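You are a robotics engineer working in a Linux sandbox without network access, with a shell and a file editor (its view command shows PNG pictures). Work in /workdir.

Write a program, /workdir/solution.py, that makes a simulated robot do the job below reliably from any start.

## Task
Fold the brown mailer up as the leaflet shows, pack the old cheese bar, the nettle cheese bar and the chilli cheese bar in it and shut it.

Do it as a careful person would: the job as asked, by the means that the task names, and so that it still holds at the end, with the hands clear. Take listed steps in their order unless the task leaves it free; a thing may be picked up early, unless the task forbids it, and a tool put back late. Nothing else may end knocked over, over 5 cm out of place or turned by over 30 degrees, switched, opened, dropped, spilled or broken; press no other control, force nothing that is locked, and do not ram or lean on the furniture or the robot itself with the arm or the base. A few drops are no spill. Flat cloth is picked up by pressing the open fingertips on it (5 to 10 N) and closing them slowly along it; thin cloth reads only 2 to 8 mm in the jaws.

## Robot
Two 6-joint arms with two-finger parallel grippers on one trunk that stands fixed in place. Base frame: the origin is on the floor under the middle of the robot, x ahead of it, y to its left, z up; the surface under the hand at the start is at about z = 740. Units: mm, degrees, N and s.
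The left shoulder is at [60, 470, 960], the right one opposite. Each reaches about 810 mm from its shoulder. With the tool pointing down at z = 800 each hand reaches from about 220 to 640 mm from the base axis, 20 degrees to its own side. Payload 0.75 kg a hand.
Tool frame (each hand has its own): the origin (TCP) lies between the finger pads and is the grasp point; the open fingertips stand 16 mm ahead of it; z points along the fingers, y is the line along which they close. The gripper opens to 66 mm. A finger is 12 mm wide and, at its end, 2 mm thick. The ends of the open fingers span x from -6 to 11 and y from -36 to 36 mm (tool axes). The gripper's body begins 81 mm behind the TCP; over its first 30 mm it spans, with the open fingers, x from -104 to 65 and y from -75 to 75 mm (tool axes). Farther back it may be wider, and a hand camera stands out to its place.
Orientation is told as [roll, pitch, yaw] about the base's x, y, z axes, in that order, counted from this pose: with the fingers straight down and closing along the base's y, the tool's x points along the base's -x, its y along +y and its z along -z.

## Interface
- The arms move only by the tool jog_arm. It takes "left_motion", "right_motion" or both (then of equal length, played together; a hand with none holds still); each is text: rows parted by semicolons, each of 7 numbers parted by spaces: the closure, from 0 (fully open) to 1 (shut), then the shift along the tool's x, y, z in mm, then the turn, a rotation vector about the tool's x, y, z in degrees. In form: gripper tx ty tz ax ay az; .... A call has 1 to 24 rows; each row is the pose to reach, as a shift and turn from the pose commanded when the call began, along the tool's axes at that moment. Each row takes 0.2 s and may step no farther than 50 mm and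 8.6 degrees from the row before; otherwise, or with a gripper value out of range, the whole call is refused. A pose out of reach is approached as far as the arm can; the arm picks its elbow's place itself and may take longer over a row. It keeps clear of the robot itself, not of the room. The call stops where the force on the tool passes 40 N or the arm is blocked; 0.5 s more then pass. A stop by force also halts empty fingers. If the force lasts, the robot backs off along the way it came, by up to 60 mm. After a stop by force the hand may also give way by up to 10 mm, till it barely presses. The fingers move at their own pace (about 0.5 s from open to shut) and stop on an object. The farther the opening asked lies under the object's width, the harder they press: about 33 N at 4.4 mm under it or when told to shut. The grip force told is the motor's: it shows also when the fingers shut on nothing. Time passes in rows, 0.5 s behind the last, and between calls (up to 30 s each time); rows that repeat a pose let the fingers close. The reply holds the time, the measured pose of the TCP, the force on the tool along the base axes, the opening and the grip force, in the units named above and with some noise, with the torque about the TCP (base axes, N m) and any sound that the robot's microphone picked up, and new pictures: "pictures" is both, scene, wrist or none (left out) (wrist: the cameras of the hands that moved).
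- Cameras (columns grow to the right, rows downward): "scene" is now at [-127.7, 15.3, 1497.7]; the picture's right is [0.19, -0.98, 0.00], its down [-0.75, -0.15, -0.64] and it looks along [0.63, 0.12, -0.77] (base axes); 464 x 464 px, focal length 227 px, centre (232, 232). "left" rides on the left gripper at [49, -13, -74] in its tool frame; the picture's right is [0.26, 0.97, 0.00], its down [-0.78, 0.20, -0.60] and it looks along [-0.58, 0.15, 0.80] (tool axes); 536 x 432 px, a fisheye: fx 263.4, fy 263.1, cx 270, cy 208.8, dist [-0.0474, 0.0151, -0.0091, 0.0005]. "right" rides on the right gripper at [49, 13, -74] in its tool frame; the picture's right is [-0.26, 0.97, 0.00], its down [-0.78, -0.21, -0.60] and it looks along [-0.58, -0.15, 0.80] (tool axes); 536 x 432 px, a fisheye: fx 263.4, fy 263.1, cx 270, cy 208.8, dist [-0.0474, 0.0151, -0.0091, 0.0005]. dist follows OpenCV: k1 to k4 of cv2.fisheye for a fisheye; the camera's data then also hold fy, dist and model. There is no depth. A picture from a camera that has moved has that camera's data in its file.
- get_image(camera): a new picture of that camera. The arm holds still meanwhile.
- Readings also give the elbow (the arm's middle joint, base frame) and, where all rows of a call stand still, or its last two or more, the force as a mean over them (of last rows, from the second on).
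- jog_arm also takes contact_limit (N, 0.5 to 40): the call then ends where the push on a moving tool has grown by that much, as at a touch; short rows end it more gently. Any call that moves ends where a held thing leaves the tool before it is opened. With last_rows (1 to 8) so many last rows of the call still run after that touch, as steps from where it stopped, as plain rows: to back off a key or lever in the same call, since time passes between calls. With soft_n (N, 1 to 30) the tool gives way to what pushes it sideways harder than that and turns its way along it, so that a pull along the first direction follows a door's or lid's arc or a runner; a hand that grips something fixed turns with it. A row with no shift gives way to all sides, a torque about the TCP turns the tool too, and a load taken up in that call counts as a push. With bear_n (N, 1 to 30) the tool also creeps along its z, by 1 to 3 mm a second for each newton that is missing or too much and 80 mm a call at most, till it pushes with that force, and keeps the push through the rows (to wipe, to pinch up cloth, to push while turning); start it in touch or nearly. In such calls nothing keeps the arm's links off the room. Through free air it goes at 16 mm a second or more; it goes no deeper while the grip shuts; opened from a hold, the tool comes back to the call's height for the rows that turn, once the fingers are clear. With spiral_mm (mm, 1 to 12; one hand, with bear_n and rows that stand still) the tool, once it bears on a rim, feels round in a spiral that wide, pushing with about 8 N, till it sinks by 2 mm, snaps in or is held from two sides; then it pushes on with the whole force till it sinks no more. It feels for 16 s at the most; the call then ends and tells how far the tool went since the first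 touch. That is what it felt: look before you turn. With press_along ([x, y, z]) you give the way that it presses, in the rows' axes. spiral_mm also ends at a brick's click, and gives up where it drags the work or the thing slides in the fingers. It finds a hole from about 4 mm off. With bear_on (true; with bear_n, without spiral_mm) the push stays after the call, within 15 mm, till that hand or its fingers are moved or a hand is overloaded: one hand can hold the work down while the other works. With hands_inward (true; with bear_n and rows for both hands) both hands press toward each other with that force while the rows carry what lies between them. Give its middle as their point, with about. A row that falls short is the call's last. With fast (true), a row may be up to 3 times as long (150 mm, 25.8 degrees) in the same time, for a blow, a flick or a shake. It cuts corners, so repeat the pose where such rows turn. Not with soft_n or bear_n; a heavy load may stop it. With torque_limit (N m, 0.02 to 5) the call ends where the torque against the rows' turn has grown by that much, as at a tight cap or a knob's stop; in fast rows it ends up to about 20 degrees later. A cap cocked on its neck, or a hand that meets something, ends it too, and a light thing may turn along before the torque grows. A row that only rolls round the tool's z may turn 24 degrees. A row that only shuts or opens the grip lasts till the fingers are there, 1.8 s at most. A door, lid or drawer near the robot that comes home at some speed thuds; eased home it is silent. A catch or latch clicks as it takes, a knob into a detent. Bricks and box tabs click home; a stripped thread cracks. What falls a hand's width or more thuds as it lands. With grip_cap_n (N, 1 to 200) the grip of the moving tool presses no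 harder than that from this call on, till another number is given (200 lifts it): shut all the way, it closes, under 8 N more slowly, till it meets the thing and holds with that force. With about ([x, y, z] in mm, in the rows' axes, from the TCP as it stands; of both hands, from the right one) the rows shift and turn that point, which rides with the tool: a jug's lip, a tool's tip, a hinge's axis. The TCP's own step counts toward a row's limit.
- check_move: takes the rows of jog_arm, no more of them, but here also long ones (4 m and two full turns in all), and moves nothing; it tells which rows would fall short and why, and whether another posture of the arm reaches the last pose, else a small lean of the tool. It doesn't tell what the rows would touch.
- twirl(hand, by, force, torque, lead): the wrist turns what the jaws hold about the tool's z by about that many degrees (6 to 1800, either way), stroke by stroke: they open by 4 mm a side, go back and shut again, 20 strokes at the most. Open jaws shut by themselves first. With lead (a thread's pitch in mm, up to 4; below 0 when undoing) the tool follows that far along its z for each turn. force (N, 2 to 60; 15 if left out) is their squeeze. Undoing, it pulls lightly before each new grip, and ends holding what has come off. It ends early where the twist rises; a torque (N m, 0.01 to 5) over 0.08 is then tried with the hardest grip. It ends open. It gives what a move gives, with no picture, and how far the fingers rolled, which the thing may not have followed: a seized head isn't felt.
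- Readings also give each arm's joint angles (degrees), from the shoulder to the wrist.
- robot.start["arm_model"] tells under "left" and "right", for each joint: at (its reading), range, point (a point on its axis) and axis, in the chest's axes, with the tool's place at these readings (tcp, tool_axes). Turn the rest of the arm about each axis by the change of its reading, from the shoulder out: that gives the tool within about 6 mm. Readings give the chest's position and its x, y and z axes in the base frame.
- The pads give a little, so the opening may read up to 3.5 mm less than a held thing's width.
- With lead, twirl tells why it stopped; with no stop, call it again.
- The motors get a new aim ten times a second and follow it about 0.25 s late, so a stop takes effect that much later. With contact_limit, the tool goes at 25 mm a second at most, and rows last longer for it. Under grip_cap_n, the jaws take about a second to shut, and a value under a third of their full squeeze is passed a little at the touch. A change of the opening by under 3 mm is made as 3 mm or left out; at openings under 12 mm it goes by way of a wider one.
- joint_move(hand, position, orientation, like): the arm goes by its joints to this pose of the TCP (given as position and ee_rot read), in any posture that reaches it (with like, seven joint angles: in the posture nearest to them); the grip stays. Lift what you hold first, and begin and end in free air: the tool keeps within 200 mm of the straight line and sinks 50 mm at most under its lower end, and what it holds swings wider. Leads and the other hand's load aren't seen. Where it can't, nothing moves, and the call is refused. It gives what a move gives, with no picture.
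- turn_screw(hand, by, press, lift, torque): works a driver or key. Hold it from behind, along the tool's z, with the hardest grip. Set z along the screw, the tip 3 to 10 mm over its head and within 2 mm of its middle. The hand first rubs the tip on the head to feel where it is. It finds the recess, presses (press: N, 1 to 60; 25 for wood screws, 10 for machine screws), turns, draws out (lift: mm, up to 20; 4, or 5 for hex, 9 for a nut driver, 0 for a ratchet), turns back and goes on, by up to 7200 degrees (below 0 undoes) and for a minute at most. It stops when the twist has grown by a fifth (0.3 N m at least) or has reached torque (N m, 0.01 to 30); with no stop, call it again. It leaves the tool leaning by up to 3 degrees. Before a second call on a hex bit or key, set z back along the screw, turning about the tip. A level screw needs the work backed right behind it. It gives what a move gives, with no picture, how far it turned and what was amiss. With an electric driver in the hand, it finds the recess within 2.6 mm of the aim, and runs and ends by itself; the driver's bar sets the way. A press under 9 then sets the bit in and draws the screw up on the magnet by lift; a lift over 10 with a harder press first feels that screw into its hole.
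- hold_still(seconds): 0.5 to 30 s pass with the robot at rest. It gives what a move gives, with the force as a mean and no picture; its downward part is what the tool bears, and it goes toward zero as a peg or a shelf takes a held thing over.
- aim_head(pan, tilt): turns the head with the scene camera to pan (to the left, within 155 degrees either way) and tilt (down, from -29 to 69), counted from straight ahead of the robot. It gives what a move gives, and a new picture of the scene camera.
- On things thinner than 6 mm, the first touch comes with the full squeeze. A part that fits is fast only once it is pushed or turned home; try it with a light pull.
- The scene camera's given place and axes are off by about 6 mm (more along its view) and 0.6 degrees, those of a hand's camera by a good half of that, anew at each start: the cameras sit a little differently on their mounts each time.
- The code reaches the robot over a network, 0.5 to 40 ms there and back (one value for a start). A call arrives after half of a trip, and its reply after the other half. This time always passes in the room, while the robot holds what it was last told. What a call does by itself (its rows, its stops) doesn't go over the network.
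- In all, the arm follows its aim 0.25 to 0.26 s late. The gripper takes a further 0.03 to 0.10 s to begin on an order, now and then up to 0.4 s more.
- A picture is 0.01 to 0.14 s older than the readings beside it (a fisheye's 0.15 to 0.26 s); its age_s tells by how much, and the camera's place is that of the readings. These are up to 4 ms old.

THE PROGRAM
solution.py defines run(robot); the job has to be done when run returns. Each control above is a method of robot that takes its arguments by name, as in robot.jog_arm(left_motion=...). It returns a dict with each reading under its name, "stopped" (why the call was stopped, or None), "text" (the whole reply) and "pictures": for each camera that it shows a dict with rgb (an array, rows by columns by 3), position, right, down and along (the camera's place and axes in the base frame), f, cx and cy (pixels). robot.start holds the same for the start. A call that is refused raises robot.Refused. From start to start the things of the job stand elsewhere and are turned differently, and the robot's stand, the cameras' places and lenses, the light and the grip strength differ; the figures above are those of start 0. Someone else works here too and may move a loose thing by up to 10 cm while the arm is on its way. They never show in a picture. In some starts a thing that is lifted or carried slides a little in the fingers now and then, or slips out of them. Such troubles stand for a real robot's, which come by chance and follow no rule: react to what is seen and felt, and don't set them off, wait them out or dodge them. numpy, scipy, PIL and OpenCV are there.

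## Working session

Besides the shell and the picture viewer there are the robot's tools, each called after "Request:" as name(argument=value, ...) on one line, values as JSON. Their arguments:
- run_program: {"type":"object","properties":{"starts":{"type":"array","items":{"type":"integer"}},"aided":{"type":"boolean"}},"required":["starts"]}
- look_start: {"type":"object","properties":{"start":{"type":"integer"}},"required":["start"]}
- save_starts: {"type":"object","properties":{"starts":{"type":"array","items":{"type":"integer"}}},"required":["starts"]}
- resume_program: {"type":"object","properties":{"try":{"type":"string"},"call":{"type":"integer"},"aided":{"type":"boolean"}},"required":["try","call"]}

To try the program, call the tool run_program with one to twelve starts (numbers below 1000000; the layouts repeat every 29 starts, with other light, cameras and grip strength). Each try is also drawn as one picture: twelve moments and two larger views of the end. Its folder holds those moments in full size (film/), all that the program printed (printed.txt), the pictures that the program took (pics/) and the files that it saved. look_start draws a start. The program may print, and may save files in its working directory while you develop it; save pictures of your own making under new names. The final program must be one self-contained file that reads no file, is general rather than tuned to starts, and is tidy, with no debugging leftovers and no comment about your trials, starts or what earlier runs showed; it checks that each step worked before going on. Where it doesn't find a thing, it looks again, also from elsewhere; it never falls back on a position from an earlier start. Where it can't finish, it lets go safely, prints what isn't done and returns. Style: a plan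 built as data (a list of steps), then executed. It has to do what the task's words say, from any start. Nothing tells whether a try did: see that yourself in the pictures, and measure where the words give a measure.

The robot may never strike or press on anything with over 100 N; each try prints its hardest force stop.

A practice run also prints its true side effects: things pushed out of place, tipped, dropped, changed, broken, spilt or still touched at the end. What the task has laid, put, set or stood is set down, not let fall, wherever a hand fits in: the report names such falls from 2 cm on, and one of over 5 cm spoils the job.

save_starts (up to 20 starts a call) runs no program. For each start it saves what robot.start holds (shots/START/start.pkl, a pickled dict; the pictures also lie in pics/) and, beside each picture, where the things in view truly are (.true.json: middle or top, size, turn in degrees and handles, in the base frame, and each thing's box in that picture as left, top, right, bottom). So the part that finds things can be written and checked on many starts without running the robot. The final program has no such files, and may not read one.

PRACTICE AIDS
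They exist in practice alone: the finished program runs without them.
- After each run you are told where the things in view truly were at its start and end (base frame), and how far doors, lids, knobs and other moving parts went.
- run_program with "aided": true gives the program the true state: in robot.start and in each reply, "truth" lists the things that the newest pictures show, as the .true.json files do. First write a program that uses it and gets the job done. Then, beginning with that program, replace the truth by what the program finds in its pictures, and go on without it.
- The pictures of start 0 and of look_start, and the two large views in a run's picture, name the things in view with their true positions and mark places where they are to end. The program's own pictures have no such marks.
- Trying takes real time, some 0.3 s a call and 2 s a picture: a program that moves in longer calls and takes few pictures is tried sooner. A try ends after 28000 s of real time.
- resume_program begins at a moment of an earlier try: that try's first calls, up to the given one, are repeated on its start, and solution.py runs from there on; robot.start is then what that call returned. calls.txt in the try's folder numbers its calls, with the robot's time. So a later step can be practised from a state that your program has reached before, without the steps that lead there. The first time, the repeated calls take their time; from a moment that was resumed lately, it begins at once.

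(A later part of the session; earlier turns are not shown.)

View /workdir/tmp/a.png

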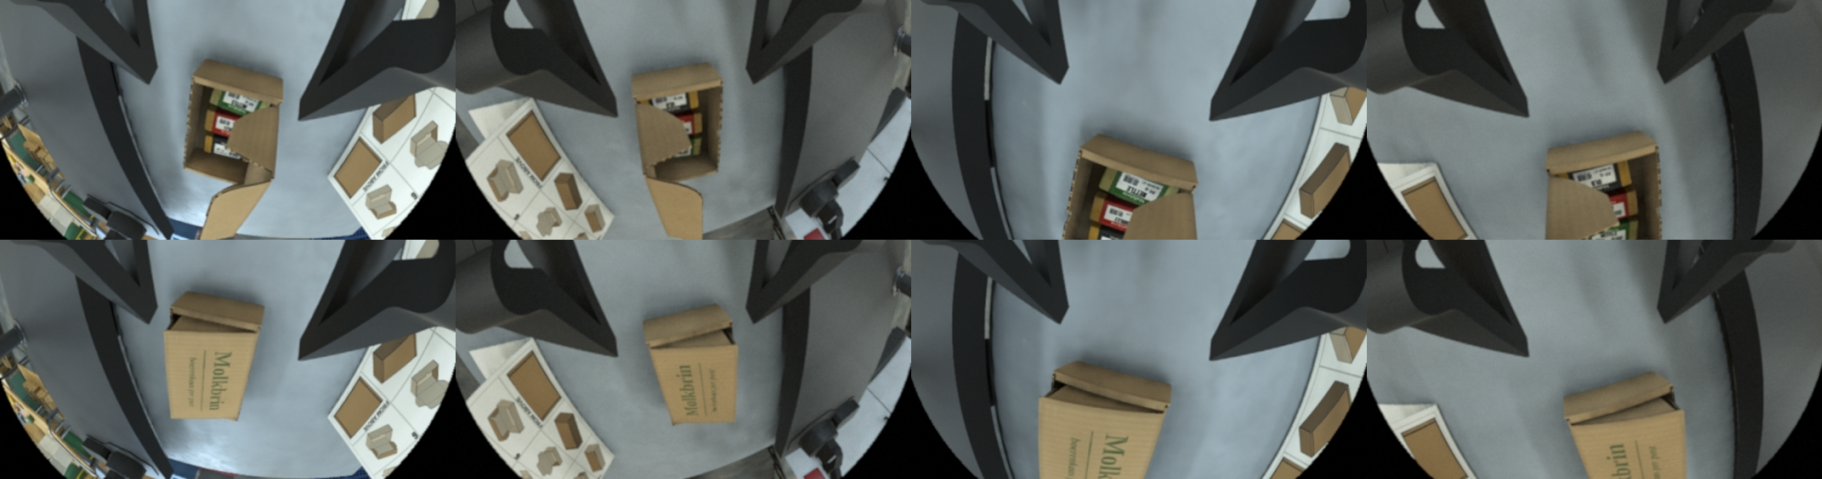

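```bash
cd /workdir && wc -l src/*.py && cat b.sh && cat src/a_geom.py src/b_motion.py
```

```text
  139 src/a_geom.py
  359 src/b_motion.py
  117 src/c_model.py
  354 src/d_vision.py
  172 src/d_world.py
   97 src/dev.py
  264 src/e_fold.py
  153 src/f_pack.py
  102 src/g_close.py
  151 src/h_plan.py
    8 src/x1.py
   10 src/x2.py
   13 src/x3.py
 1939 total
#!/bin/bash
# b.sh exp.py -> solution.py
cd /workdir/src; cat a_geom.py b_motion.py c_model.py $(ls d_*.py e_*.py f_*.py g_*.py h_*.py 2>/dev/null) dev.py "$@" > ../solution.py
"""Fold a flat mailer blank into a box, pack three cheese bars in it and shut it.

Units are mm, degrees, N and s.  The mailer's frame has its origin on the table under the middle of
the floor panel, X toward the lid and Y to the left.  Steps are written for the left hand ("near")
working on the left side with the right hand ("far") helping, and are mirrored for the other side.
"""
import itertools
import re
from dataclasses import dataclass, field, replace
from functools import partial

import cv2
import numpy as np
from scipy.ndimage import map_coordinates
from scipy.optimize import least_squares
from scipy.spatial import cKDTree
from scipy.spatial.transform import Rotation


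class Trouble(Exception):
    """A step did not go as it should."""


# ---------------------------------------------------------------- geometry

def vec(*values):
    return np.array(values, float)


def unit(v):
    return np.asarray(v, float) / np.linalg.norm(v)


def cos(angle):
    return np.cos(np.radians(angle))


def sin(angle):
    return np.sin(np.radians(angle))


def wrap(angle, period=360):
    return (angle + period / 2) % period - period / 2


def rot(x, y, z):
    """The matrix of a rotation vector."""
    return cv2.Rodrigues(np.radians(vec(x, y, z)))[0]


def rotvec(matrix):
    return Rotation.from_matrix(matrix).as_rotvec(degrees=True)


def halfway(a, b):
    """The pose midway between two poses."""
    return (a[0] + b[0]) / 2, a[1] @ rot(*rotvec(a[1].T @ b[1]) / 2)


def aimed(z, x):
    """Tool axes with the fingers along z and the tool's x as near to x as it can be."""
    z = unit(z)
    x = unit(x - z * np.dot(x, z))
    return np.column_stack([x, np.cross(z, x), z])


DOWN = np.diag([-1.0, 1.0, -1.0])


def leaning(toward, by, yaw=0):
    """Tool axes: pointing down and yawed, then with the wrist leant toward an azimuth."""
    return rot(-by * sin(toward), by * cos(toward), 0) @ rot(0, 0, yaw) @ DOWN


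# ---------------------------------------------------------------- arm kinematics

SHOULDER = {1: vec(60, 470, 960), -1: vec(60, -470, 960)}
UPPER_ARM, FOREARM, HAND, ELBOW_BEND = 305.85, 300.0, 199.7, 11.227
JOINT_LOW = vec(-175, -104, -1, 2, -175, -105, -175)
JOINT_HIGH = vec(175, 70, 1, 178, 175, 126, 175)
JOINT_STIFFNESS = vec(70, 255, np.inf, 235, 85, 88, 12)     # N m per radian
JOINT_PLAY = vec(0.14, 0.63, 0, 0.45, 0.3, 0.3, 0.2)        # how far friction holds a joint back


def chain(side, q):
    """The TCP, the tool's axes, and each joint's axis and a point on it."""
    turret = rot(0, 0, -side * q[0])
    elbow = SHOULDER[side] + UPPER_ARM * (turret @ rot(0, q[1] + ELBOW_BEND, 0))[:, 2]
    forearm = turret @ rot(0, q[1] + q[3], 0)
    wrist = elbow + FOREARM * forearm[:, 2]
    rolled = forearm @ rot(0, 0, -side * q[4])
    tool = rolled @ rot(0, q[5], 0) @ rot(0, 0, -side * q[6])
    axes = np.array([-side * turret[:, 2], turret[:, 1], np.zeros(3), turret[:, 1],
                     -side * forearm[:, 2], rolled[:, 1], -side * tool[:, 2]])
    points = np.array([SHOULDER[side]] * 3 + [elbow] + [wrist] * 3)
    return wrist + HAND * tool[:, 2], tool, axes, points


def postures(side, tcp, tool):
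    """Both sets of joint angles for a pose (wrist bent either way); none if it is out of reach."""
    span = tcp - HAND * tool[:, 2] - SHOULDER[side]
    length = np.linalg.norm(span)
    if length > UPPER_ARM + FOREARM - 0.5:
        return []
    turret = np.degrees(np.arctan2(span[1], span[0]))
    elbow = np.degrees(np.arccos((length ** 2 - UPPER_ARM ** 2 - FOREARM ** 2) / (2 * UPPER_ARM * FOREARM)))
    lift = np.degrees(np.arctan2(np.hypot(*span[:2]), span[2])
                      - np.arccos((UPPER_ARM ** 2 + length ** 2 - FOREARM ** 2) / (2 * UPPER_ARM * length)))
    forearm = rot(0, 0, turret) @ rot(0, lift + elbow, 0)
    a, b, c = Rotation.from_matrix(forearm.T @ tool).as_euler('ZYZ', degrees=True)
    arm = [-side * turret, lift - ELBOW_BEND, 0, elbow + ELBOW_BEND]
    return [vec(*arm, -side * a, b, -side * c), vec(*arm, wrap(180 - side * a), -b, wrap(180 - side * c))]


def nearest(options, q):
    return min(options, key=lambda option: np.abs(wrap(option - q)).sum())


def room(q):
    """How far the joints stay from their limits."""
    return np.delete(np.minimum(q - JOINT_LOW, JOINT_HIGH - q), 2).min()


def deflection(side, q, tip, push):
    """How far the joints give under the arm's weight and while the fingertip pushes with a force."""
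    tcp, tool, axes, points = chain(side, q)
    drop = np.cross(axes, tcp - points)[:, 2] / 1000
    weight = vec(0, 0.15, 0, 0.35, 0, 0, 0) - vec(0, 1.9, 0, 0, 3.5, 1.3, 0) * drop
    torque = np.cross(axes, tcp + tool @ tip - points) @ push / 1000
    return weight - np.degrees(torque / JOINT_STIFFNESS)


def compliance(side, q):
    """How far the fingertips give for each newton along each axis."""
    tcp, tool, axes, points = chain(side, q)
    levers = np.cross(axes, tcp + 16 * tool[:, 2] - points)
    return levers.T @ (levers / JOINT_STIFFNESS[:, None]) / 1000


# ---------------------------------------------------------------- moving the hands

TABLE = 740.0
OPEN = 66.0
ROW_TIME = 0.2
SAFE_READING = 31.0         # of force; the robot stops at 40 N
LEG = 45.0                  # a longer move by the joints may stray from the straight way
ASIDE = (12, -22, 0, 135)   # shoulder and elbow angles at which the wrist has room to turn over
MOUNT = {side: (vec(48.6, -side * 12.9, -73.9), rot(0, 0, side * 165.2) @ rot(0, 36.64, 0) @ rot(0, 0, -90)) for side in (1, -1)}

# An arm's errors: shift and turn of its shoulder, offsets of its six joints, shift and tilt of its tool.
USUAL_ERRORS = vec(0, 0, 2.5, 0, 0.5, 0, 0, 0, 0, 0, 0, 0, -0.85, 0.25, -0.4, 0, 0)
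ERROR_DOUBTS = vec(3, 3, 3, 0.7, 0.7, 0.7, 1, 1, 1, 3, 3, 5, 0.7, 0.7, 0.7, 0.3, 0.3)


def fingertip(finger, gap):
    """The end of the finger on the tool's +y or -y side (0: between them), in tool axes."""
    return vec(4.5, finger * gap / 2, 16)


BODY = np.array([((-25, -75, -100), (25, 75, -81)), ((-45, -35, -140), (35, 35, -81)), ((-28, -28, -230), (28, 28, -140)),
                 ((-110, -21, -135), (-45, 21, -92)), ((25, -28, -105), (65, 28, -70))], float)
FINGER = np.array([((-4, 0, 3), (12, 8, 16)), ((-11, 0, -14), (15, 16, 3)), ((-23, 0, -81), (22, 27, -14))], float)
LOAD = np.array([((-45, -23, -14), (55, 23, 38))], float)


def clearance(tcp, tool, gap, points, loaded=False):
    """How far a hand stays from some points, and its body from the table."""
    finger = FINGER + (0, gap / 2, 0)
    twin = np.sort(finger * (1, -1, 1), axis=1)
    boxes = np.concatenate([BODY, finger, twin] + [LOAD] * loaded)
    local = (points - tcp) @ tool
    local = local[np.abs(local - (0, 0, -90)).max(1) < 190, None]
    apart = np.linalg.norm(np.maximum(np.maximum(boxes[:, 0] - local, local - boxes[:, 1]), 0), axis=2).min(initial=50)
    return min(apart, tcp[2] - TABLE + (BODY * tool[2]).min(1).sum(1).min())


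def outline_points(tcp, tool):
    """Points on a hand, for the other one to keep away from."""
    grid = np.stack(np.meshgrid(*[np.linspace(0, 1, 4)] * 3), -1).reshape(-1, 3)
    boxes = np.concatenate([BODY, [((-15, -50, -81), (15, 50, 16))]])
    return tcp + (boxes[:, None, 0] + grid * (boxes[:, None, 1] - boxes[:, None, 0])).reshape(-1, 3) @ tool.T


@dataclass
class Way:
    """A way point of one fingertip.  What is left out stays as it is."""
    at: object = None       # where the fingertip goes
    by: object = None       # or how far it shifts
    turn: object = None     # the tool's axes
    finger: object = None   # which fingertip is meant
    gap: object = None      # the opening of the fingers
    grip: object = None     # the opening asked for, where a held thing keeps them from it
    push: object = None     # the force that the fingertip is to exert
    place: object = None    # the frame's place, where the mailer is being slid along
    speed: float = 80.0
    time: float = ROW_TIME


@dataclass
class Aim:
    """What a hand is trying to do, in base axes."""
    tcp: np.ndarray
    tool: np.ndarray
    finger: int = 0
    gap: float = OPEN
    grip: float = OPEN
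    push: np.ndarray = field(default_factory=lambda: np.zeros(3))

    @property
    def tip(self):
        return self.tcp + self.tool @ fingertip(self.finger, self.gap)


class Hand:
    """One arm, with what is known of its errors."""

    def __init__(self, name, reply):
        self.name = name
        self.side = 1 if name == 'left' else -1
        self.errors, self.mount = USUAL_ERRORS, MOUNT[self.side]
        self.loaded = False
        self.settle(reply)

    def true_pose(self, q, errors=None):
        """Where the tool really is at these joint readings."""
        e = self.errors if errors is None else errors
        tcp, tool = chain(self.side, q + np.insert(e[6:12], 2, 0))[:2]
        base, shoulder = rot(*e[3:6]), SHOULDER[self.side]
        return shoulder + e[:3] + base @ (tcp + tool @ e[12:15] - shoulder), base @ tool @ rot(*e[15:17], 0)

    def camera(self, q, errors=None):
        """Where the hand's camera really is at these joint readings."""
        tcp, tool = self.true_pose(q, errors)
        return tcp + tool @ self.mount[0], tool @ self.mount[1]

    def readings_in(self, picture):
        """The joint readings at which a picture was taken."""
        position, axes = camera_pose(picture)
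        tool = axes @ MOUNT[self.side][1].T
        return nearest(postures(self.side, position - tool @ MOUNT[self.side][0], tool), picture.get('like', self.q))

    def readings_for(self, tcp, tool):
        """The joint readings at which the tool really has this pose."""
        e = self.errors
        base, shoulder = rot(*e[3:6]), SHOULDER[self.side]
        tool = base.T @ tool @ rot(*e[15:17], 0).T
        tcp = shoulder + base.T @ (tcp - e[:3] - shoulder) - tool @ e[12:15]
        return [wrap(q - np.insert(e[6:12], 2, 0)) for q in postures(self.side, tcp, tool)]

    def joints(self, reply):
        """The joint readings of a reply, made exact with the finer reading of the pose."""
        rough = vec(*reply[self.name + '_joint angles'])
        tool = Rotation.from_euler('xyz', reply[self.name + '_ee_rot'], degrees=True).as_matrix() @ DOWN
        exact = nearest(postures(self.side, vec(*reply[self.name + '_position']), tool) or [rough], rough)
        return exact if np.abs(exact - rough).max() < 1 else rough

    def settle(self, reply):
        """Take the measured pose as the commanded one, as the robot does after a stop."""
        self.q = self.joints(reply)
        self.slack = np.zeros(7)
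        self.command = chain(self.side, self.q)[:2]
        gap = float(np.clip(reply[self.name + '_opening'], 0, OPEN))
        self.aim = Aim(*self.true_pose(self.q), gap=gap, grip=gap)

    def follow(self, aim):
        """The pose to command next so that the soft arm ends up where it is aimed."""
        options = self.readings_for(aim.tcp, aim.tool)
        if not options:
            raise Trouble(f'the {self.name} hand cannot reach')
        q = nearest(options, self.q)
        if room(q) < 0 or np.abs(q - self.q).max() > 120:
            raise Trouble(f'the {self.name} arm would meet a joint limit')
        self.slack = np.clip(self.slack + (q - self.q) / 0.1, -1, 1)
        self.q, self.aim = q, aim
        give = deflection(self.side, q, fingertip(aim.finger, aim.gap), aim.push)
        return chain(self.side, q - give + JOINT_PLAY * self.slack)[:2]

    def spell(self, rows):
        """The text of a motion through these openings and poses, the last of which is then the commanded one."""
        tcp, tool = self.command
        self.command = rows[-1][1:]
        numbers = [(1 - grip / OPEN, *tool.T @ (p - tcp), *rotvec(tool.T @ r)) for grip, p, r in rows]
        return ';'.join(' '.join(f'{x:.3f}' for x in row) for row in numbers)


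class Rig:
    """Both hands, moved in a frame on the table that may be mirrored."""

    def __init__(self, robot, scene):
        self.robot, self.scene = robot, scene
        self.reply = robot.start
        self.hands = {1: Hand('left', self.reply), -1: Hand('right', self.reply)}
        self.head = np.zeros(3), np.eye(3)      # how the head's camera sits off its told place
        self.learnt = False                     # whether the arms' errors are known
        self.lead = 1                           # the side of the hand that raises the walls
        self.sounds = []
        self.use((0, 0, 0), 1)

    def use(self, place, side):
        """Work in the frame at (x, y, yaw), with the hand of that side as the near one."""
        self.side = side
        self.mirror = np.diag([1.0, side, 1.0])
        self.origin, self.axes = self.frame(place)
        self.near, self.far = self.hands[side], self.hands[-side]

    @property
    def angles(self):
        """The creases' angles, with the near side's panels named as the left ones."""
        return {self.flap(name): self.scene.angles.get(name, 0) for name in PANELS}

    def flap(self, name):
        return name if isinstance(name, str) else (name[0], name[1] * self.side)

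    def expect(self, angles):
        """Note the angles that the next motion should leave some creases at."""
        for name, angle in angles.items():
            self.scene.before.setdefault(self.flap(name), self.scene.angles.get(self.flap(name), 0))
            self.scene.angles[self.flap(name)] = angle

    def frame(self, place):
        return vec(place[0], place[1], TABLE), rot(0, 0, place[2]) @ self.mirror

    def target(self, aim, way):
        """The aim that a way point sets, coming from the given one."""
        origin, axes = (self.origin, self.axes) if way.place is None else self.frame(way.place)
        finger = aim.finger if way.finger is None else way.finger * self.side
        tool = aim.tool if way.turn is None else axes @ way.turn @ self.mirror
        gap = aim.gap if way.gap is None else way.gap
        grip = way.grip if way.grip is not None else aim.grip if way.gap is None else gap
        push = aim.push if way.push is None else axes @ way.push
        tip = aim.tcp + aim.tool @ fingertip(finger, aim.gap) if way.at is None else origin + axes @ way.at
        if way.by is not None:
            tip = tip + axes @ way.by
        return Aim(tip - tool @ fingertip(finger, gap), tool, finger, gap, grip, push)

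    def path(self, aim, ways):
        """The aims, one a row, that lead through the way points."""
        aims = []
        for way in ways:
            end = self.target(aim, way)
            start = aim.tcp + aim.tool @ fingertip(end.finger, aim.gap)
            turn = rotvec(aim.tool.T @ end.tool)
            time = max(way.time, np.linalg.norm(turn) / 33,
                       np.linalg.norm(end.tip - start) / way.speed + np.linalg.norm(end.push - aim.push) / 60)
            for t in np.linspace(0, 1, int(np.ceil(time / ROW_TIME - 1e-6)) + 1)[1:]:
                tool = aim.tool @ rot(*turn * t)
                gap = aim.gap + t * (end.gap - aim.gap)
                tcp = start + t * (end.tip - start) - tool @ fingertip(end.finger, gap)
                aims.append(Aim(tcp, tool, end.finger, gap, aim.grip + t * (end.grip - aim.grip),
                                aim.push + t * (end.push - aim.push)))
            aim = end
        return aims

    def hear(self, reply):
        self.reply = reply
        if reply.get('heard'):
            self.sounds.append(str(reply['heard']))
        return reply

    def move(self, near=(), far=(), carrying=False, **options):
        """Take the hands through their way points at the same time."""
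        paths = {hand: self.path(hand.aim, ways) for hand, ways in ((self.near, near), (self.far, far)) if ways}
        count = max(map(len, paths.values()))
        rows = {hand: [(aim.grip, *hand.follow(aim)) for aim in aims + aims[-1:] * (count - len(aims))]
                for hand, aims in paths.items()}
        first = 0
        while first < count:
            motions = {hand.name + '_motion': hand.spell(rows[hand][first:first + 24]) for hand in rows}
            stop = self.hear(self.robot.jog_arm(**motions, **options))['stopped']
            if not stop:
                first += 24
            elif 'left the tool' in stop and not carrying:      # a flap has slid along the fingers
                first += int(re.search(r'row (\d+)', stop)[1])
                for hand in rows:
                    hand.command = chain(hand.side, hand.joints(self.reply))[:2]
                    rows[hand][first:first] = [(rows[hand][first - 1][0], *halfway(hand.command, rows[hand][first - 1][1:])),
                                               rows[hand][first - 1]]
                count += 2
            else:
                for hand in rows:
                    hand.settle(self.reply)
                raise Trouble(stop)

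    def press(self, hand, force):
        """Feel with a light push where the surface under a fingertip is, then press on it; stay under the robot's force stop."""
        role = 'near' if hand is self.near else 'far'
        self.move(**{role: [Way(push=(0, 0, -10)), Way(time=0.4)]})
        rise = np.clip(self.tip(hand)[2] - (hand.aim.tip[2] - TABLE), -5, 5)
        spare = SAFE_READING - np.linalg.norm(self.reply[hand.name + '_wrist_force']) + 1.5 * rise
        self.move(**{role: [Way(by=(0, 0, rise), push=(0, 0, -min(force, 10 + spare)), time=0.4)]})

    def insist(self, most=10):
        """Push harder where the near fingertip is held back from its aim, up to a force."""
        hand = self.near
        for _ in range(3):
            miss = self.axes.T @ (hand.aim.tip - self.origin) - self.tip(hand)
            if np.linalg.norm(miss) < 1.5:
                break
            push = hand.aim.push + 0.9 * np.linalg.solve(compliance(hand.side, hand.q), self.axes @ miss)
            self.move([Way(push=self.axes.T @ push * min(1, most / np.linalg.norm(push)), time=0.4)])

    def jump(self, hand, way, then=()):
        """Go through free air by the joints, in the posture that best suits the way points to come."""
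        aim = self.target(hand.aim, way)
        aim.gap, aim.grip, aim.push = hand.aim.gap, hand.aim.grip, np.zeros(3)
        q = self.posture(hand, [aim] + self.path(aim, then))
        if q is None:
            raise Trouble(f'the {hand.name} hand cannot reach')
        for stop in self.route(hand, q):
            for leg in np.linspace(hand.q, stop, 2 + int(np.abs(stop - hand.q).max() / LEG))[1:]:
                self.swing(hand, leg)
        hand.aim = aim

    def obstacles(self, hand, but=None):
        other = self.hands[-hand.side].aim
        return np.concatenate([self.scene.points(but), outline_points(other.tcp, other.tool)])

    def route(self, hand, goal):
        """Joint readings to pass through so that the hand reaches the goal without touching anything."""
        points = self.obstacles(hand)

        def free(q):
            return clearance(*hand.true_pose(q), hand.aim.gap, points, hand.loaded)

        def shifted(q, *shift):
            tcp, tool = hand.true_pose(q)
            options = hand.readings_for(tcp + shift, tool)
            moved = nearest(options, q) if options else q
            return moved if room(moved) > 2 else q

        def least(stops):
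            legs = zip([hand.q] + stops, stops)
            return min(free(q) for a, b in legs for q in np.linspace(a, b, 3 + int(np.abs(b - a).max() / 4))[1:-1])

        turning_over = goal[5] * hand.q[5] < 0 and np.abs(goal - hand.q).max() > 20
        aside = vec(*ASIDE, (goal[4] + hand.q[4]) / 2, np.sign(goal[5]) * 8 if turning_over else goal[5], (goal[6] + hand.q[6]) / 2)
        shifts = [None] + [(x, hand.side * y, z) for x, y, z in ((0, 0, 60), (-20, 90, 40), (-30, 40, 150), (-60, 170, 120))]
        choices = sorted(itertools.product(range(len(shifts)), range(len(shifts)), (1,) if turning_over else (0, 1)),
                         key=lambda choice: choice[0] + choice[1] + 3 * choice[2])
        wanted, best = min(20, free(hand.q), free(goal)) - 2, (-np.inf, None)
        for first, last, detour in choices:
            stops = [shifted(hand.q, *shifts[first])] if first else []
            stops += [aside] * detour + ([shifted(goal, *shifts[last])] if last else []) + [goal]
            best = max(best, (least(stops), stops), key=lambda rated: rated[0])
            if best[0] >= wanted:
                break
        return best[1]

    def swing(self, hand, q, splits=3):
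        """Go straight to these joint readings, in shorter legs if the robot asks for that."""
        goal = q - deflection(hand.side, q, np.zeros(3), np.zeros(3))
        tcp, tool = chain(hand.side, goal)[:2]
        angles = Rotation.from_matrix(tool @ DOWN).as_euler('xyz', degrees=True)
        try:
            self.hear(self.robot.joint_move(hand=hand.name, position=tcp.tolist(), orientation=angles.tolist(),
                                            like=goal.tolist()))
        except self.robot.Refused as refusal:
            if not splits:
                raise Trouble(f'the {hand.name} arm found no way: {refusal}')
            self.swing(hand, (hand.q + q) / 2, splits - 1)
            return self.swing(hand, q, splits - 1)
        if self.reply['stopped']:
            hand.settle(self.reply)
            raise Trouble(self.reply['stopped'])
        hand.q, hand.command, hand.slack = q, (tcp, tool), np.zeros(7)
        hand.aim = Aim(*hand.true_pose(q), gap=hand.aim.gap, grip=hand.aim.grip)

    @staticmethod
    def stretch(hand, aim):
        """How far the wrist is from the shoulder."""
        return np.linalg.norm(aim.tcp - HAND * aim.tool[:, 2] - SHOULDER[hand.side])

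    @staticmethod
    def posture(hand, aims):
        """Joint readings for the first aim from which all of them can be followed, or None."""
        options = [hand.readings_for(aim.tcp, aim.tool) for aim in aims]
        if not all(options):
            return None
        for start in options[0]:
            track = [start]
            for choice in options[1:]:
                track.append(track[-1] + wrap(nearest(choice, track[-1]) - track[-1]))
            if min(map(room, track)) > 3:
                return start
        return None

    def wait(self, seconds):
        self.hear(self.robot.hold_still(seconds=seconds))

    def opening(self, hand):
        return self.reply[hand.name + '_opening']

    def tip(self, hand):
        """Where the fingertip that is being moved has got to."""
        tcp, tool = hand.true_pose(hand.joints(self.reply))
        return self.axes.T @ (tcp + tool @ fingertip(hand.aim.finger, self.opening(hand)) - self.origin)
```

```bash
cd /workdir && cat src/c_model.py src/d_world.py
```

```text
# ---------------------------------------------------------------- the mailer

CARD = 3.0
WALL_X, LID_X, TUCK_X = 59.0, 118.2, 232.7
EAR_Y, OUTER_Y, TOP_Y, INNER_Y, WING_Y = 100.0, 103.3, 162.3, 169.1, 92.0


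@dataclass
class Panel:
    parent: object
    hinge: np.ndarray       # a point of the crease in the flat blank
    axis: np.ndarray        # folding up turns the panel about this
    outline: np.ndarray     # corners in the flat blank


def build_panels():
    """The panels of the blank by name; those of one side are named (part, side)."""
    def panel(parent, x, y, axis, outline):
        return Panel(parent, vec(x, y, CARD / 2), vec(*axis), np.array(outline, float))

    def both_halves(half):
        return half + [(x, -y) for x, y in reversed(half)]

    ear = [(62.5, 100), (117, 100), (115, 130), (101, 156), (67, 156), (63, 152)]
    wing = [(122, 92), (227.4, 92), (209.5, 142), (170, 142), (160, 137), (150, 131), (141, 124), (133, 116.5),
            (127, 108.5), (123.5, 101)]
    foot = [(54.5, 227.6), (43, 227.6), (41, 230.5), (23, 230.5), (21, 227.6)]
    tuck = [(TUCK_X, 87.5), (266, 87.5), (273.5, 86), (280, 82), (284, 75.5), (285.5, 68)]
    panels = {
        'floor': panel(None, 0, 0, (0, 0, 0), both_halves([(-WALL_X, OUTER_Y), (WALL_X, OUTER_Y)])),
        'front': panel('floor', -WALL_X, 0, (0, 1, 0), both_halves([(-WALL_X, EAR_Y), (-119, EAR_Y), (-119, 12), (-109, 4)])),
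        'back': panel('floor', WALL_X, 0, (0, -1, 0), both_halves([(WALL_X, EAR_Y), (LID_X, EAR_Y)])),
        'lid': panel('back', LID_X, 0, (0, -1, 0), both_halves([(LID_X, WING_Y), (TUCK_X, WING_Y)])),
        'tuck': panel('lid', TUCK_X, 0, (0, -1, 0), both_halves(tuck)),
    }
    for side in (1, -1):
        for name, parent, y, outline in (
                ('front ear', 'front', EAR_Y, [(-x, y) for x, y in ear]),
                ('back ear', 'back', EAR_Y, ear),
                ('wing', 'lid', WING_Y, wing),
                ('outer', 'floor', OUTER_Y, [(-61, OUTER_Y), (61, OUTER_Y), (61, TOP_Y), (-61, TOP_Y)]),
                ('top', ('outer', side), TOP_Y, [(-58, TOP_Y), (58, TOP_Y), (58, INNER_Y), (-58, INNER_Y)]),
                ('inner', ('top', side), INNER_Y, [(-58, INNER_Y), (58, INNER_Y)] + foot + [(-x, y) for x, y in reversed(foot)])):
            panels[name, side] = panel(parent, 0, side * y, (side, 0, 0), [(x, side * y) for x, y in outline])
    return panels


PANELS = build_panels()


def folded(angles):
    """For each panel the rotation and shift that take it from the flat blank to its folded place."""
    poses = {None: (np.eye(3), np.zeros(3))}
    for name, panel in PANELS.items():
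        turn, shift = poses[panel.parent]
        bend = rot(*panel.axis * angles.get(name, 0))
        poses[name] = (turn @ bend, shift + turn @ (panel.hinge - bend @ panel.hinge))
    return poses


def on(name, angles, x, y, z=CARD / 2):
    """Where a point of the flat blank is when the creases have these angles."""
    turn, shift = folded(angles)[name]
    return turn @ vec(x, y, z) + shift


def spread(outline, step=9):
    """Points all over a flat shape and along its edges."""
    corners = np.array(outline, np.float32)
    grid = itertools.product(*(np.arange(low + step / 2, high, step) for low, high in zip(corners.min(0), corners.max(0))))
    inside = [point for point in grid if cv2.pointPolygonTest(corners, tuple(map(float, point)), False) > 0]
    rim = [point for a, b in zip(corners, np.roll(corners, 1, 0)) for point in np.linspace(a, b, 2 + int(np.linalg.norm(a - b) / step))]
    return np.array(inside + rim, float)


def lifted(points, z):
    return np.column_stack([points, np.full(len(points), z)])


def placed(points, place):
    """Points of a frame on the table, in the base frame."""
    return points @ rot(0, 0, place[2]).T + (place[0], place[1], TABLE)


def rectangle(length, width):
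    return np.array([(1, 1), (-1, 1), (-1, -1), (1, -1)]) * (length / 2, width / 2)


BAR = vec(90, 46, 18)
BAR_POINTS = lifted(spread(rectangle(*BAR[:2])), BAR[2])
PANEL_POINTS = {name: lifted(spread(panel.outline), CARD / 2) for name, panel in PANELS.items()}
BASE_EDGE, BASE_TOP = 185, 833      # the robot's base plate overhangs the table
BASE_POINTS = np.array([(BASE_EDGE - x, y, BASE_TOP) for x in (0, 25, 55) for y in range(-600, 601, 12)], float)


@dataclass
class Scene:
    """What is known of the things on the table."""
    place: object = None                            # the mailer's x, y and yaw
    angles: dict = field(default_factory=dict)      # how far its creases are bent
    before: dict = field(default_factory=dict)      # the earlier angles of those not seen since they were worked on
    bars: dict = field(default_factory=dict)        # x, y and yaw of each bar that lies about
    packed: list = field(default_factory=list)      # the bars that are in the box
    leaflet: np.ndarray = field(default_factory=lambda: np.zeros((0, 3)))
    table: np.ndarray = field(default_factory=lambda: np.zeros((0, 3)))     # points that are bare table

    def mailer_points(self):
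        if self.place is None:
            return np.zeros((0, 3))
        poses = folded(self.angles)
        return placed(np.concatenate([PANEL_POINTS[name] @ poses[name][0].T + poses[name][1] for name in PANELS]), self.place)

    def points(self, but=None):
        bars = [placed(BAR_POINTS, bar) for name, bar in self.bars.items() if name != but]
        return np.concatenate([self.mailer_points(), self.leaflet, BASE_POINTS] + bars)


# ---------------------------------------------------------------- looking

HEAD_AIMS = ((0, 55), (18, 60), (-18, 60))
PARKED = Way(at=(300, 450, 250), turn=leaning(90, 10, 90), finger=0)
LOOKOUTS = [Way(at=(15, 205, 215), turn=leaning(90, 62, 90), finger=0), Way(at=(5, 190, 165), turn=leaning(90, 36, 90), finger=0)]
PAD_MARGIN = 2      # the fingertips are taken to be this much lower than they look
CALIBRATION_TURNS = ((100, 42, 150), (115, 20, 90), (90, 33, 90), (180, 18, 0), (90, 52, 50), (90, 45, 0), (90, 45, -60), (180, 15, 180))


def snapshots(rig, *hands):
    """Pictures of the hands' cameras, taken when the arms have come to rest."""
    rig.wait(0.6)
    return [dict(seen(rig.robot.get_image(camera=hand.name))['pictures'][hand.name], like=hand.q) for hand in hands]


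def hand_view(hand, picture):
    return View(picture, hand.camera(hand.readings_in(picture)), hand.mount)


def open_hands(rig):
    if min(hand.aim.grip for hand in rig.hands.values()) < OPEN:
        rig.move([Way(gap=OPEN, time=0.6)], [Way(gap=OPEN, time=0.6)], grip_cap_n=200)


def park(rig, side):
    rig.use((0, 0, 0), side)
    rig.jump(rig.near, PARKED)


def head_picture(rig, attempt):
    """Take the hands out of the head's sight, and return its picture of the table."""
    for side in (1, -1):
        park(rig, side)
    pan, tilt = HEAD_AIMS[attempt % len(HEAD_AIMS)]
    picture = rig.robot.aim_head(pan=pan, tilt=tilt)['pictures']['scene']
    keep('scene', rig, picture)
    return picture


def head_view(rig, picture):
    position, axes = camera_pose(picture)
    return View(picture, (position + axes @ rig.head[0], axes @ rig.head[1]))


def survey(rig):
    """Find the leaflet, the bare table and the bars that lie about; look elsewhere for those not seen at first."""
    scene, views = rig.scene, []
    scene.bars = {}
    for attempt in range(len(HEAD_AIMS)):
        views.append(head_view(rig, head_picture(rig, attempt)))
        for name in BAR_COLOURS:
            if name not in scene.packed and name not in scene.bars:
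                match, place = find_bar(views[-1], name, (450, 0), 1150)
                print('   ', name, '%.2f' % match, place)
                if match > 0.55:
                    scene.bars[name] = place
        if len(scene.bars) + len(scene.packed) == len(BAR_COLOURS):
            break
    if abs(scene.angles.get('back', 0)) < 20:
        scene.leaflet = find_leaflet(views[0])
    bare = (np.abs(views[0].tint) < 0.035) & (np.abs(views[0].light - 0.95) < 0.25) & (views[0].clear > 0)
    points, bare = views[0].from_above(bare.astype(np.float32), (450, 0, 0), 500, 1300, 6)
    scene.table = points[cv2.erode(bare, np.ones((3, 3))) > 0.9]
    return views[0]


def side_views(rig):
    """Views of the mailer from its left and its right, slanting and from above."""
    place, hands, pictures = rig.scene.place, list(rig.hands.values()), []
    for lookout in LOOKOUTS:
        for hand in hands:
            rig.use((max(place[0], 310), place[1], np.clip(place[2], -8, 8)), hand.side)
            rig.jump(hand, lookout)
        open_hands(rig)
        pictures += snapshots(rig, *hands)
    keep('look', rig, pictures)
    return [hand_view(hand, picture) for hand, picture in zip(itertools.cycle(hands), pictures)]


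def look(rig):
    """See where the mailer is now and how far its creases are bent, and work in its frame from here on."""
    scene, side = rig.scene, rig.side
    for attempt in range(len(HEAD_AIMS)):
        views = side_views(rig)
        fit = compare(rig, track(views, scene))
        if fit.match > 0.6 and fit.seen > 80:
            scene.place, scene.angles, scene.before = fit.place, fit.angles, {}
            rig.use(scene.place, side)
            return views
        scene.place = find_mailer(head_view(rig, head_picture(rig, attempt)), scene.angles)
    raise Trouble('the mailer cannot be made out')


def track(views, scene):
    """Fit the mailer to some views, trying its last-worked creases both as they were and as they should be."""
    doubts = {name: 4 if abs(scene.angles.get(name, 0)) > 5 else 1 for name in NAMES[1:]}
    doubts.update({name: 20 for name in scene.before})
    guesses = [{**scene.angles, **{name: angle + share * (scene.angles[name] - angle) for name, angle in scene.before.items()}}
               for share in ((1, 0.5, 0) if scene.before else (1,))]
    fit = max((Fit(views, scene.place, guess, 15, doubts, (0.7, 0.2)) for guess in guesses), key=lambda fit: fit.search(least=5))
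    fit.refine()
    for name in scene.before:
        if name[0] in ('front ear', 'back ear', 'wing'):
            fit.scan(name, -20, 125)
    return fit


def learn_arms(rig):
    """Take pictures of the flat blank from many sides, and learn from them where the hands and the head really are."""
    scene, pictures = rig.scene, {hand: [] for hand in rig.hands.values()}
    for side, hand in rig.hands.items():
        points = rig.obstacles(hand)
        for (toward, lean, yaw) in CALIBRATION_TURNS:
            turn = leaning(toward, lean, yaw)
            for x, y in ((90, 110 * abs(sin(yaw))), (90, 120), (40, 120), (20, 170)):
                rig.use((*placed(vec(x, side * y, 0), scene.place)[:2], 0), side)
                way = Way(at=-turn[:, 2] * (135 + lean / 3), turn=turn, finger=0)
                aim = rig.target(hand.aim, way)
                if rig.posture(hand, [aim]) is not None and rig.stretch(hand, aim) < 585 and clearance(aim.tcp, aim.tool, OPEN, points) > 35:
                    rig.jump(hand, way)
                    pictures[hand] += snapshots(rig, hand)
                    break
        park(rig, side)
    keep('cal', rig, list(pictures.values()))
    scene.place, share = calibrate(pictures, scene.place)
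    print('calibrated', share, [len(p) for p in pictures.values()])
    for hand in pictures:
        hand.aim = Aim(*hand.true_pose(hand.q), gap=hand.aim.gap, grip=hand.aim.grip)
    view = View(head_picture(rig, 0))
    fit = Fit([view], scene.place, {}, 0, {}, (8, 0.7))
    fit.search()
    fit.refine((4, 2.5, 2))
    shift, turn = fit.values[-6:].reshape(2, 3)
    print('head', fit.match, shift, turn)
    rig.learnt = share > 0.8 and fit.match > 0.7 and np.abs(shift).max() < 25 and np.abs(turn).max() < 2.2
    if rig.learnt:
        rig.head = shift @ view.axes, rot(*turn @ view.axes)


def calibrate(pictures, place):
    """Fit each arm's errors to its pictures of the flat blank.  Returns the blank's place and the share of pictures that agree."""
    sightings = []
    for hand, shots in pictures.items():
        views = [hand_view(hand, picture) for picture in shots]
        hand.mount = find_mount(views[0], np.mean([view.light for view in views], 0), MOUNT[hand.side])
        for picture in shots:
            fit = Fit([hand_view(hand, picture)], place, {}, 0, {}, (18, 4))
            fit.search()
            fit.refine((10, 6, 3, 2))
            if fit.match > 0.7 and fit.seen > 60:
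                doubt = np.linalg.inv(fit.information) + np.diag(np.repeat((0.4, 0.08), 3) ** 2)
                sightings.append((hand, hand.readings_in(picture), fit.poses(fit.values)[2][0], np.linalg.cholesky(np.linalg.inv(doubt)).T))
    if min(sum(sighting[0] is hand for sighting in sightings) for hand in pictures) < 4:
        return place, 0

    def misses(values):
        errors, frame = dict(zip(pictures, values[3:].reshape(2, -1))), rot(0, 0, values[2])
        apart = []
        for hand, q, (position, axes), weight in sightings:
            told, told_axes = hand.camera(q, errors[hand])
            apart.append(weight @ np.append(placed(position, values[:3]) - told, rotvec(frame @ axes @ told_axes.T)))
        return np.append(apart, (values - prior) / doubts)

    prior, doubts = np.concatenate([place, USUAL_ERRORS, USUAL_ERRORS]), np.concatenate([(30, 30, 5), ERROR_DOUBTS, ERROR_DOUBTS])
    values = least_squares(misses, prior, x_scale=doubts).x
    result = least_squares(misses, values, x_scale=doubts, loss='cauchy', f_scale=2.5)
    for hand, errors in zip(pictures, result.x[3:].reshape(2, -1)):
        hand.errors = errors - np.eye(len(errors))[2] * PAD_MARGIN
    agreeing = np.linalg.norm(result.fun[:6 * len(sightings)].reshape(-1, 6), axis=1) < 7
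    return result.x[:3], agreeing.sum() / sum(map(len, pictures.values()))
```

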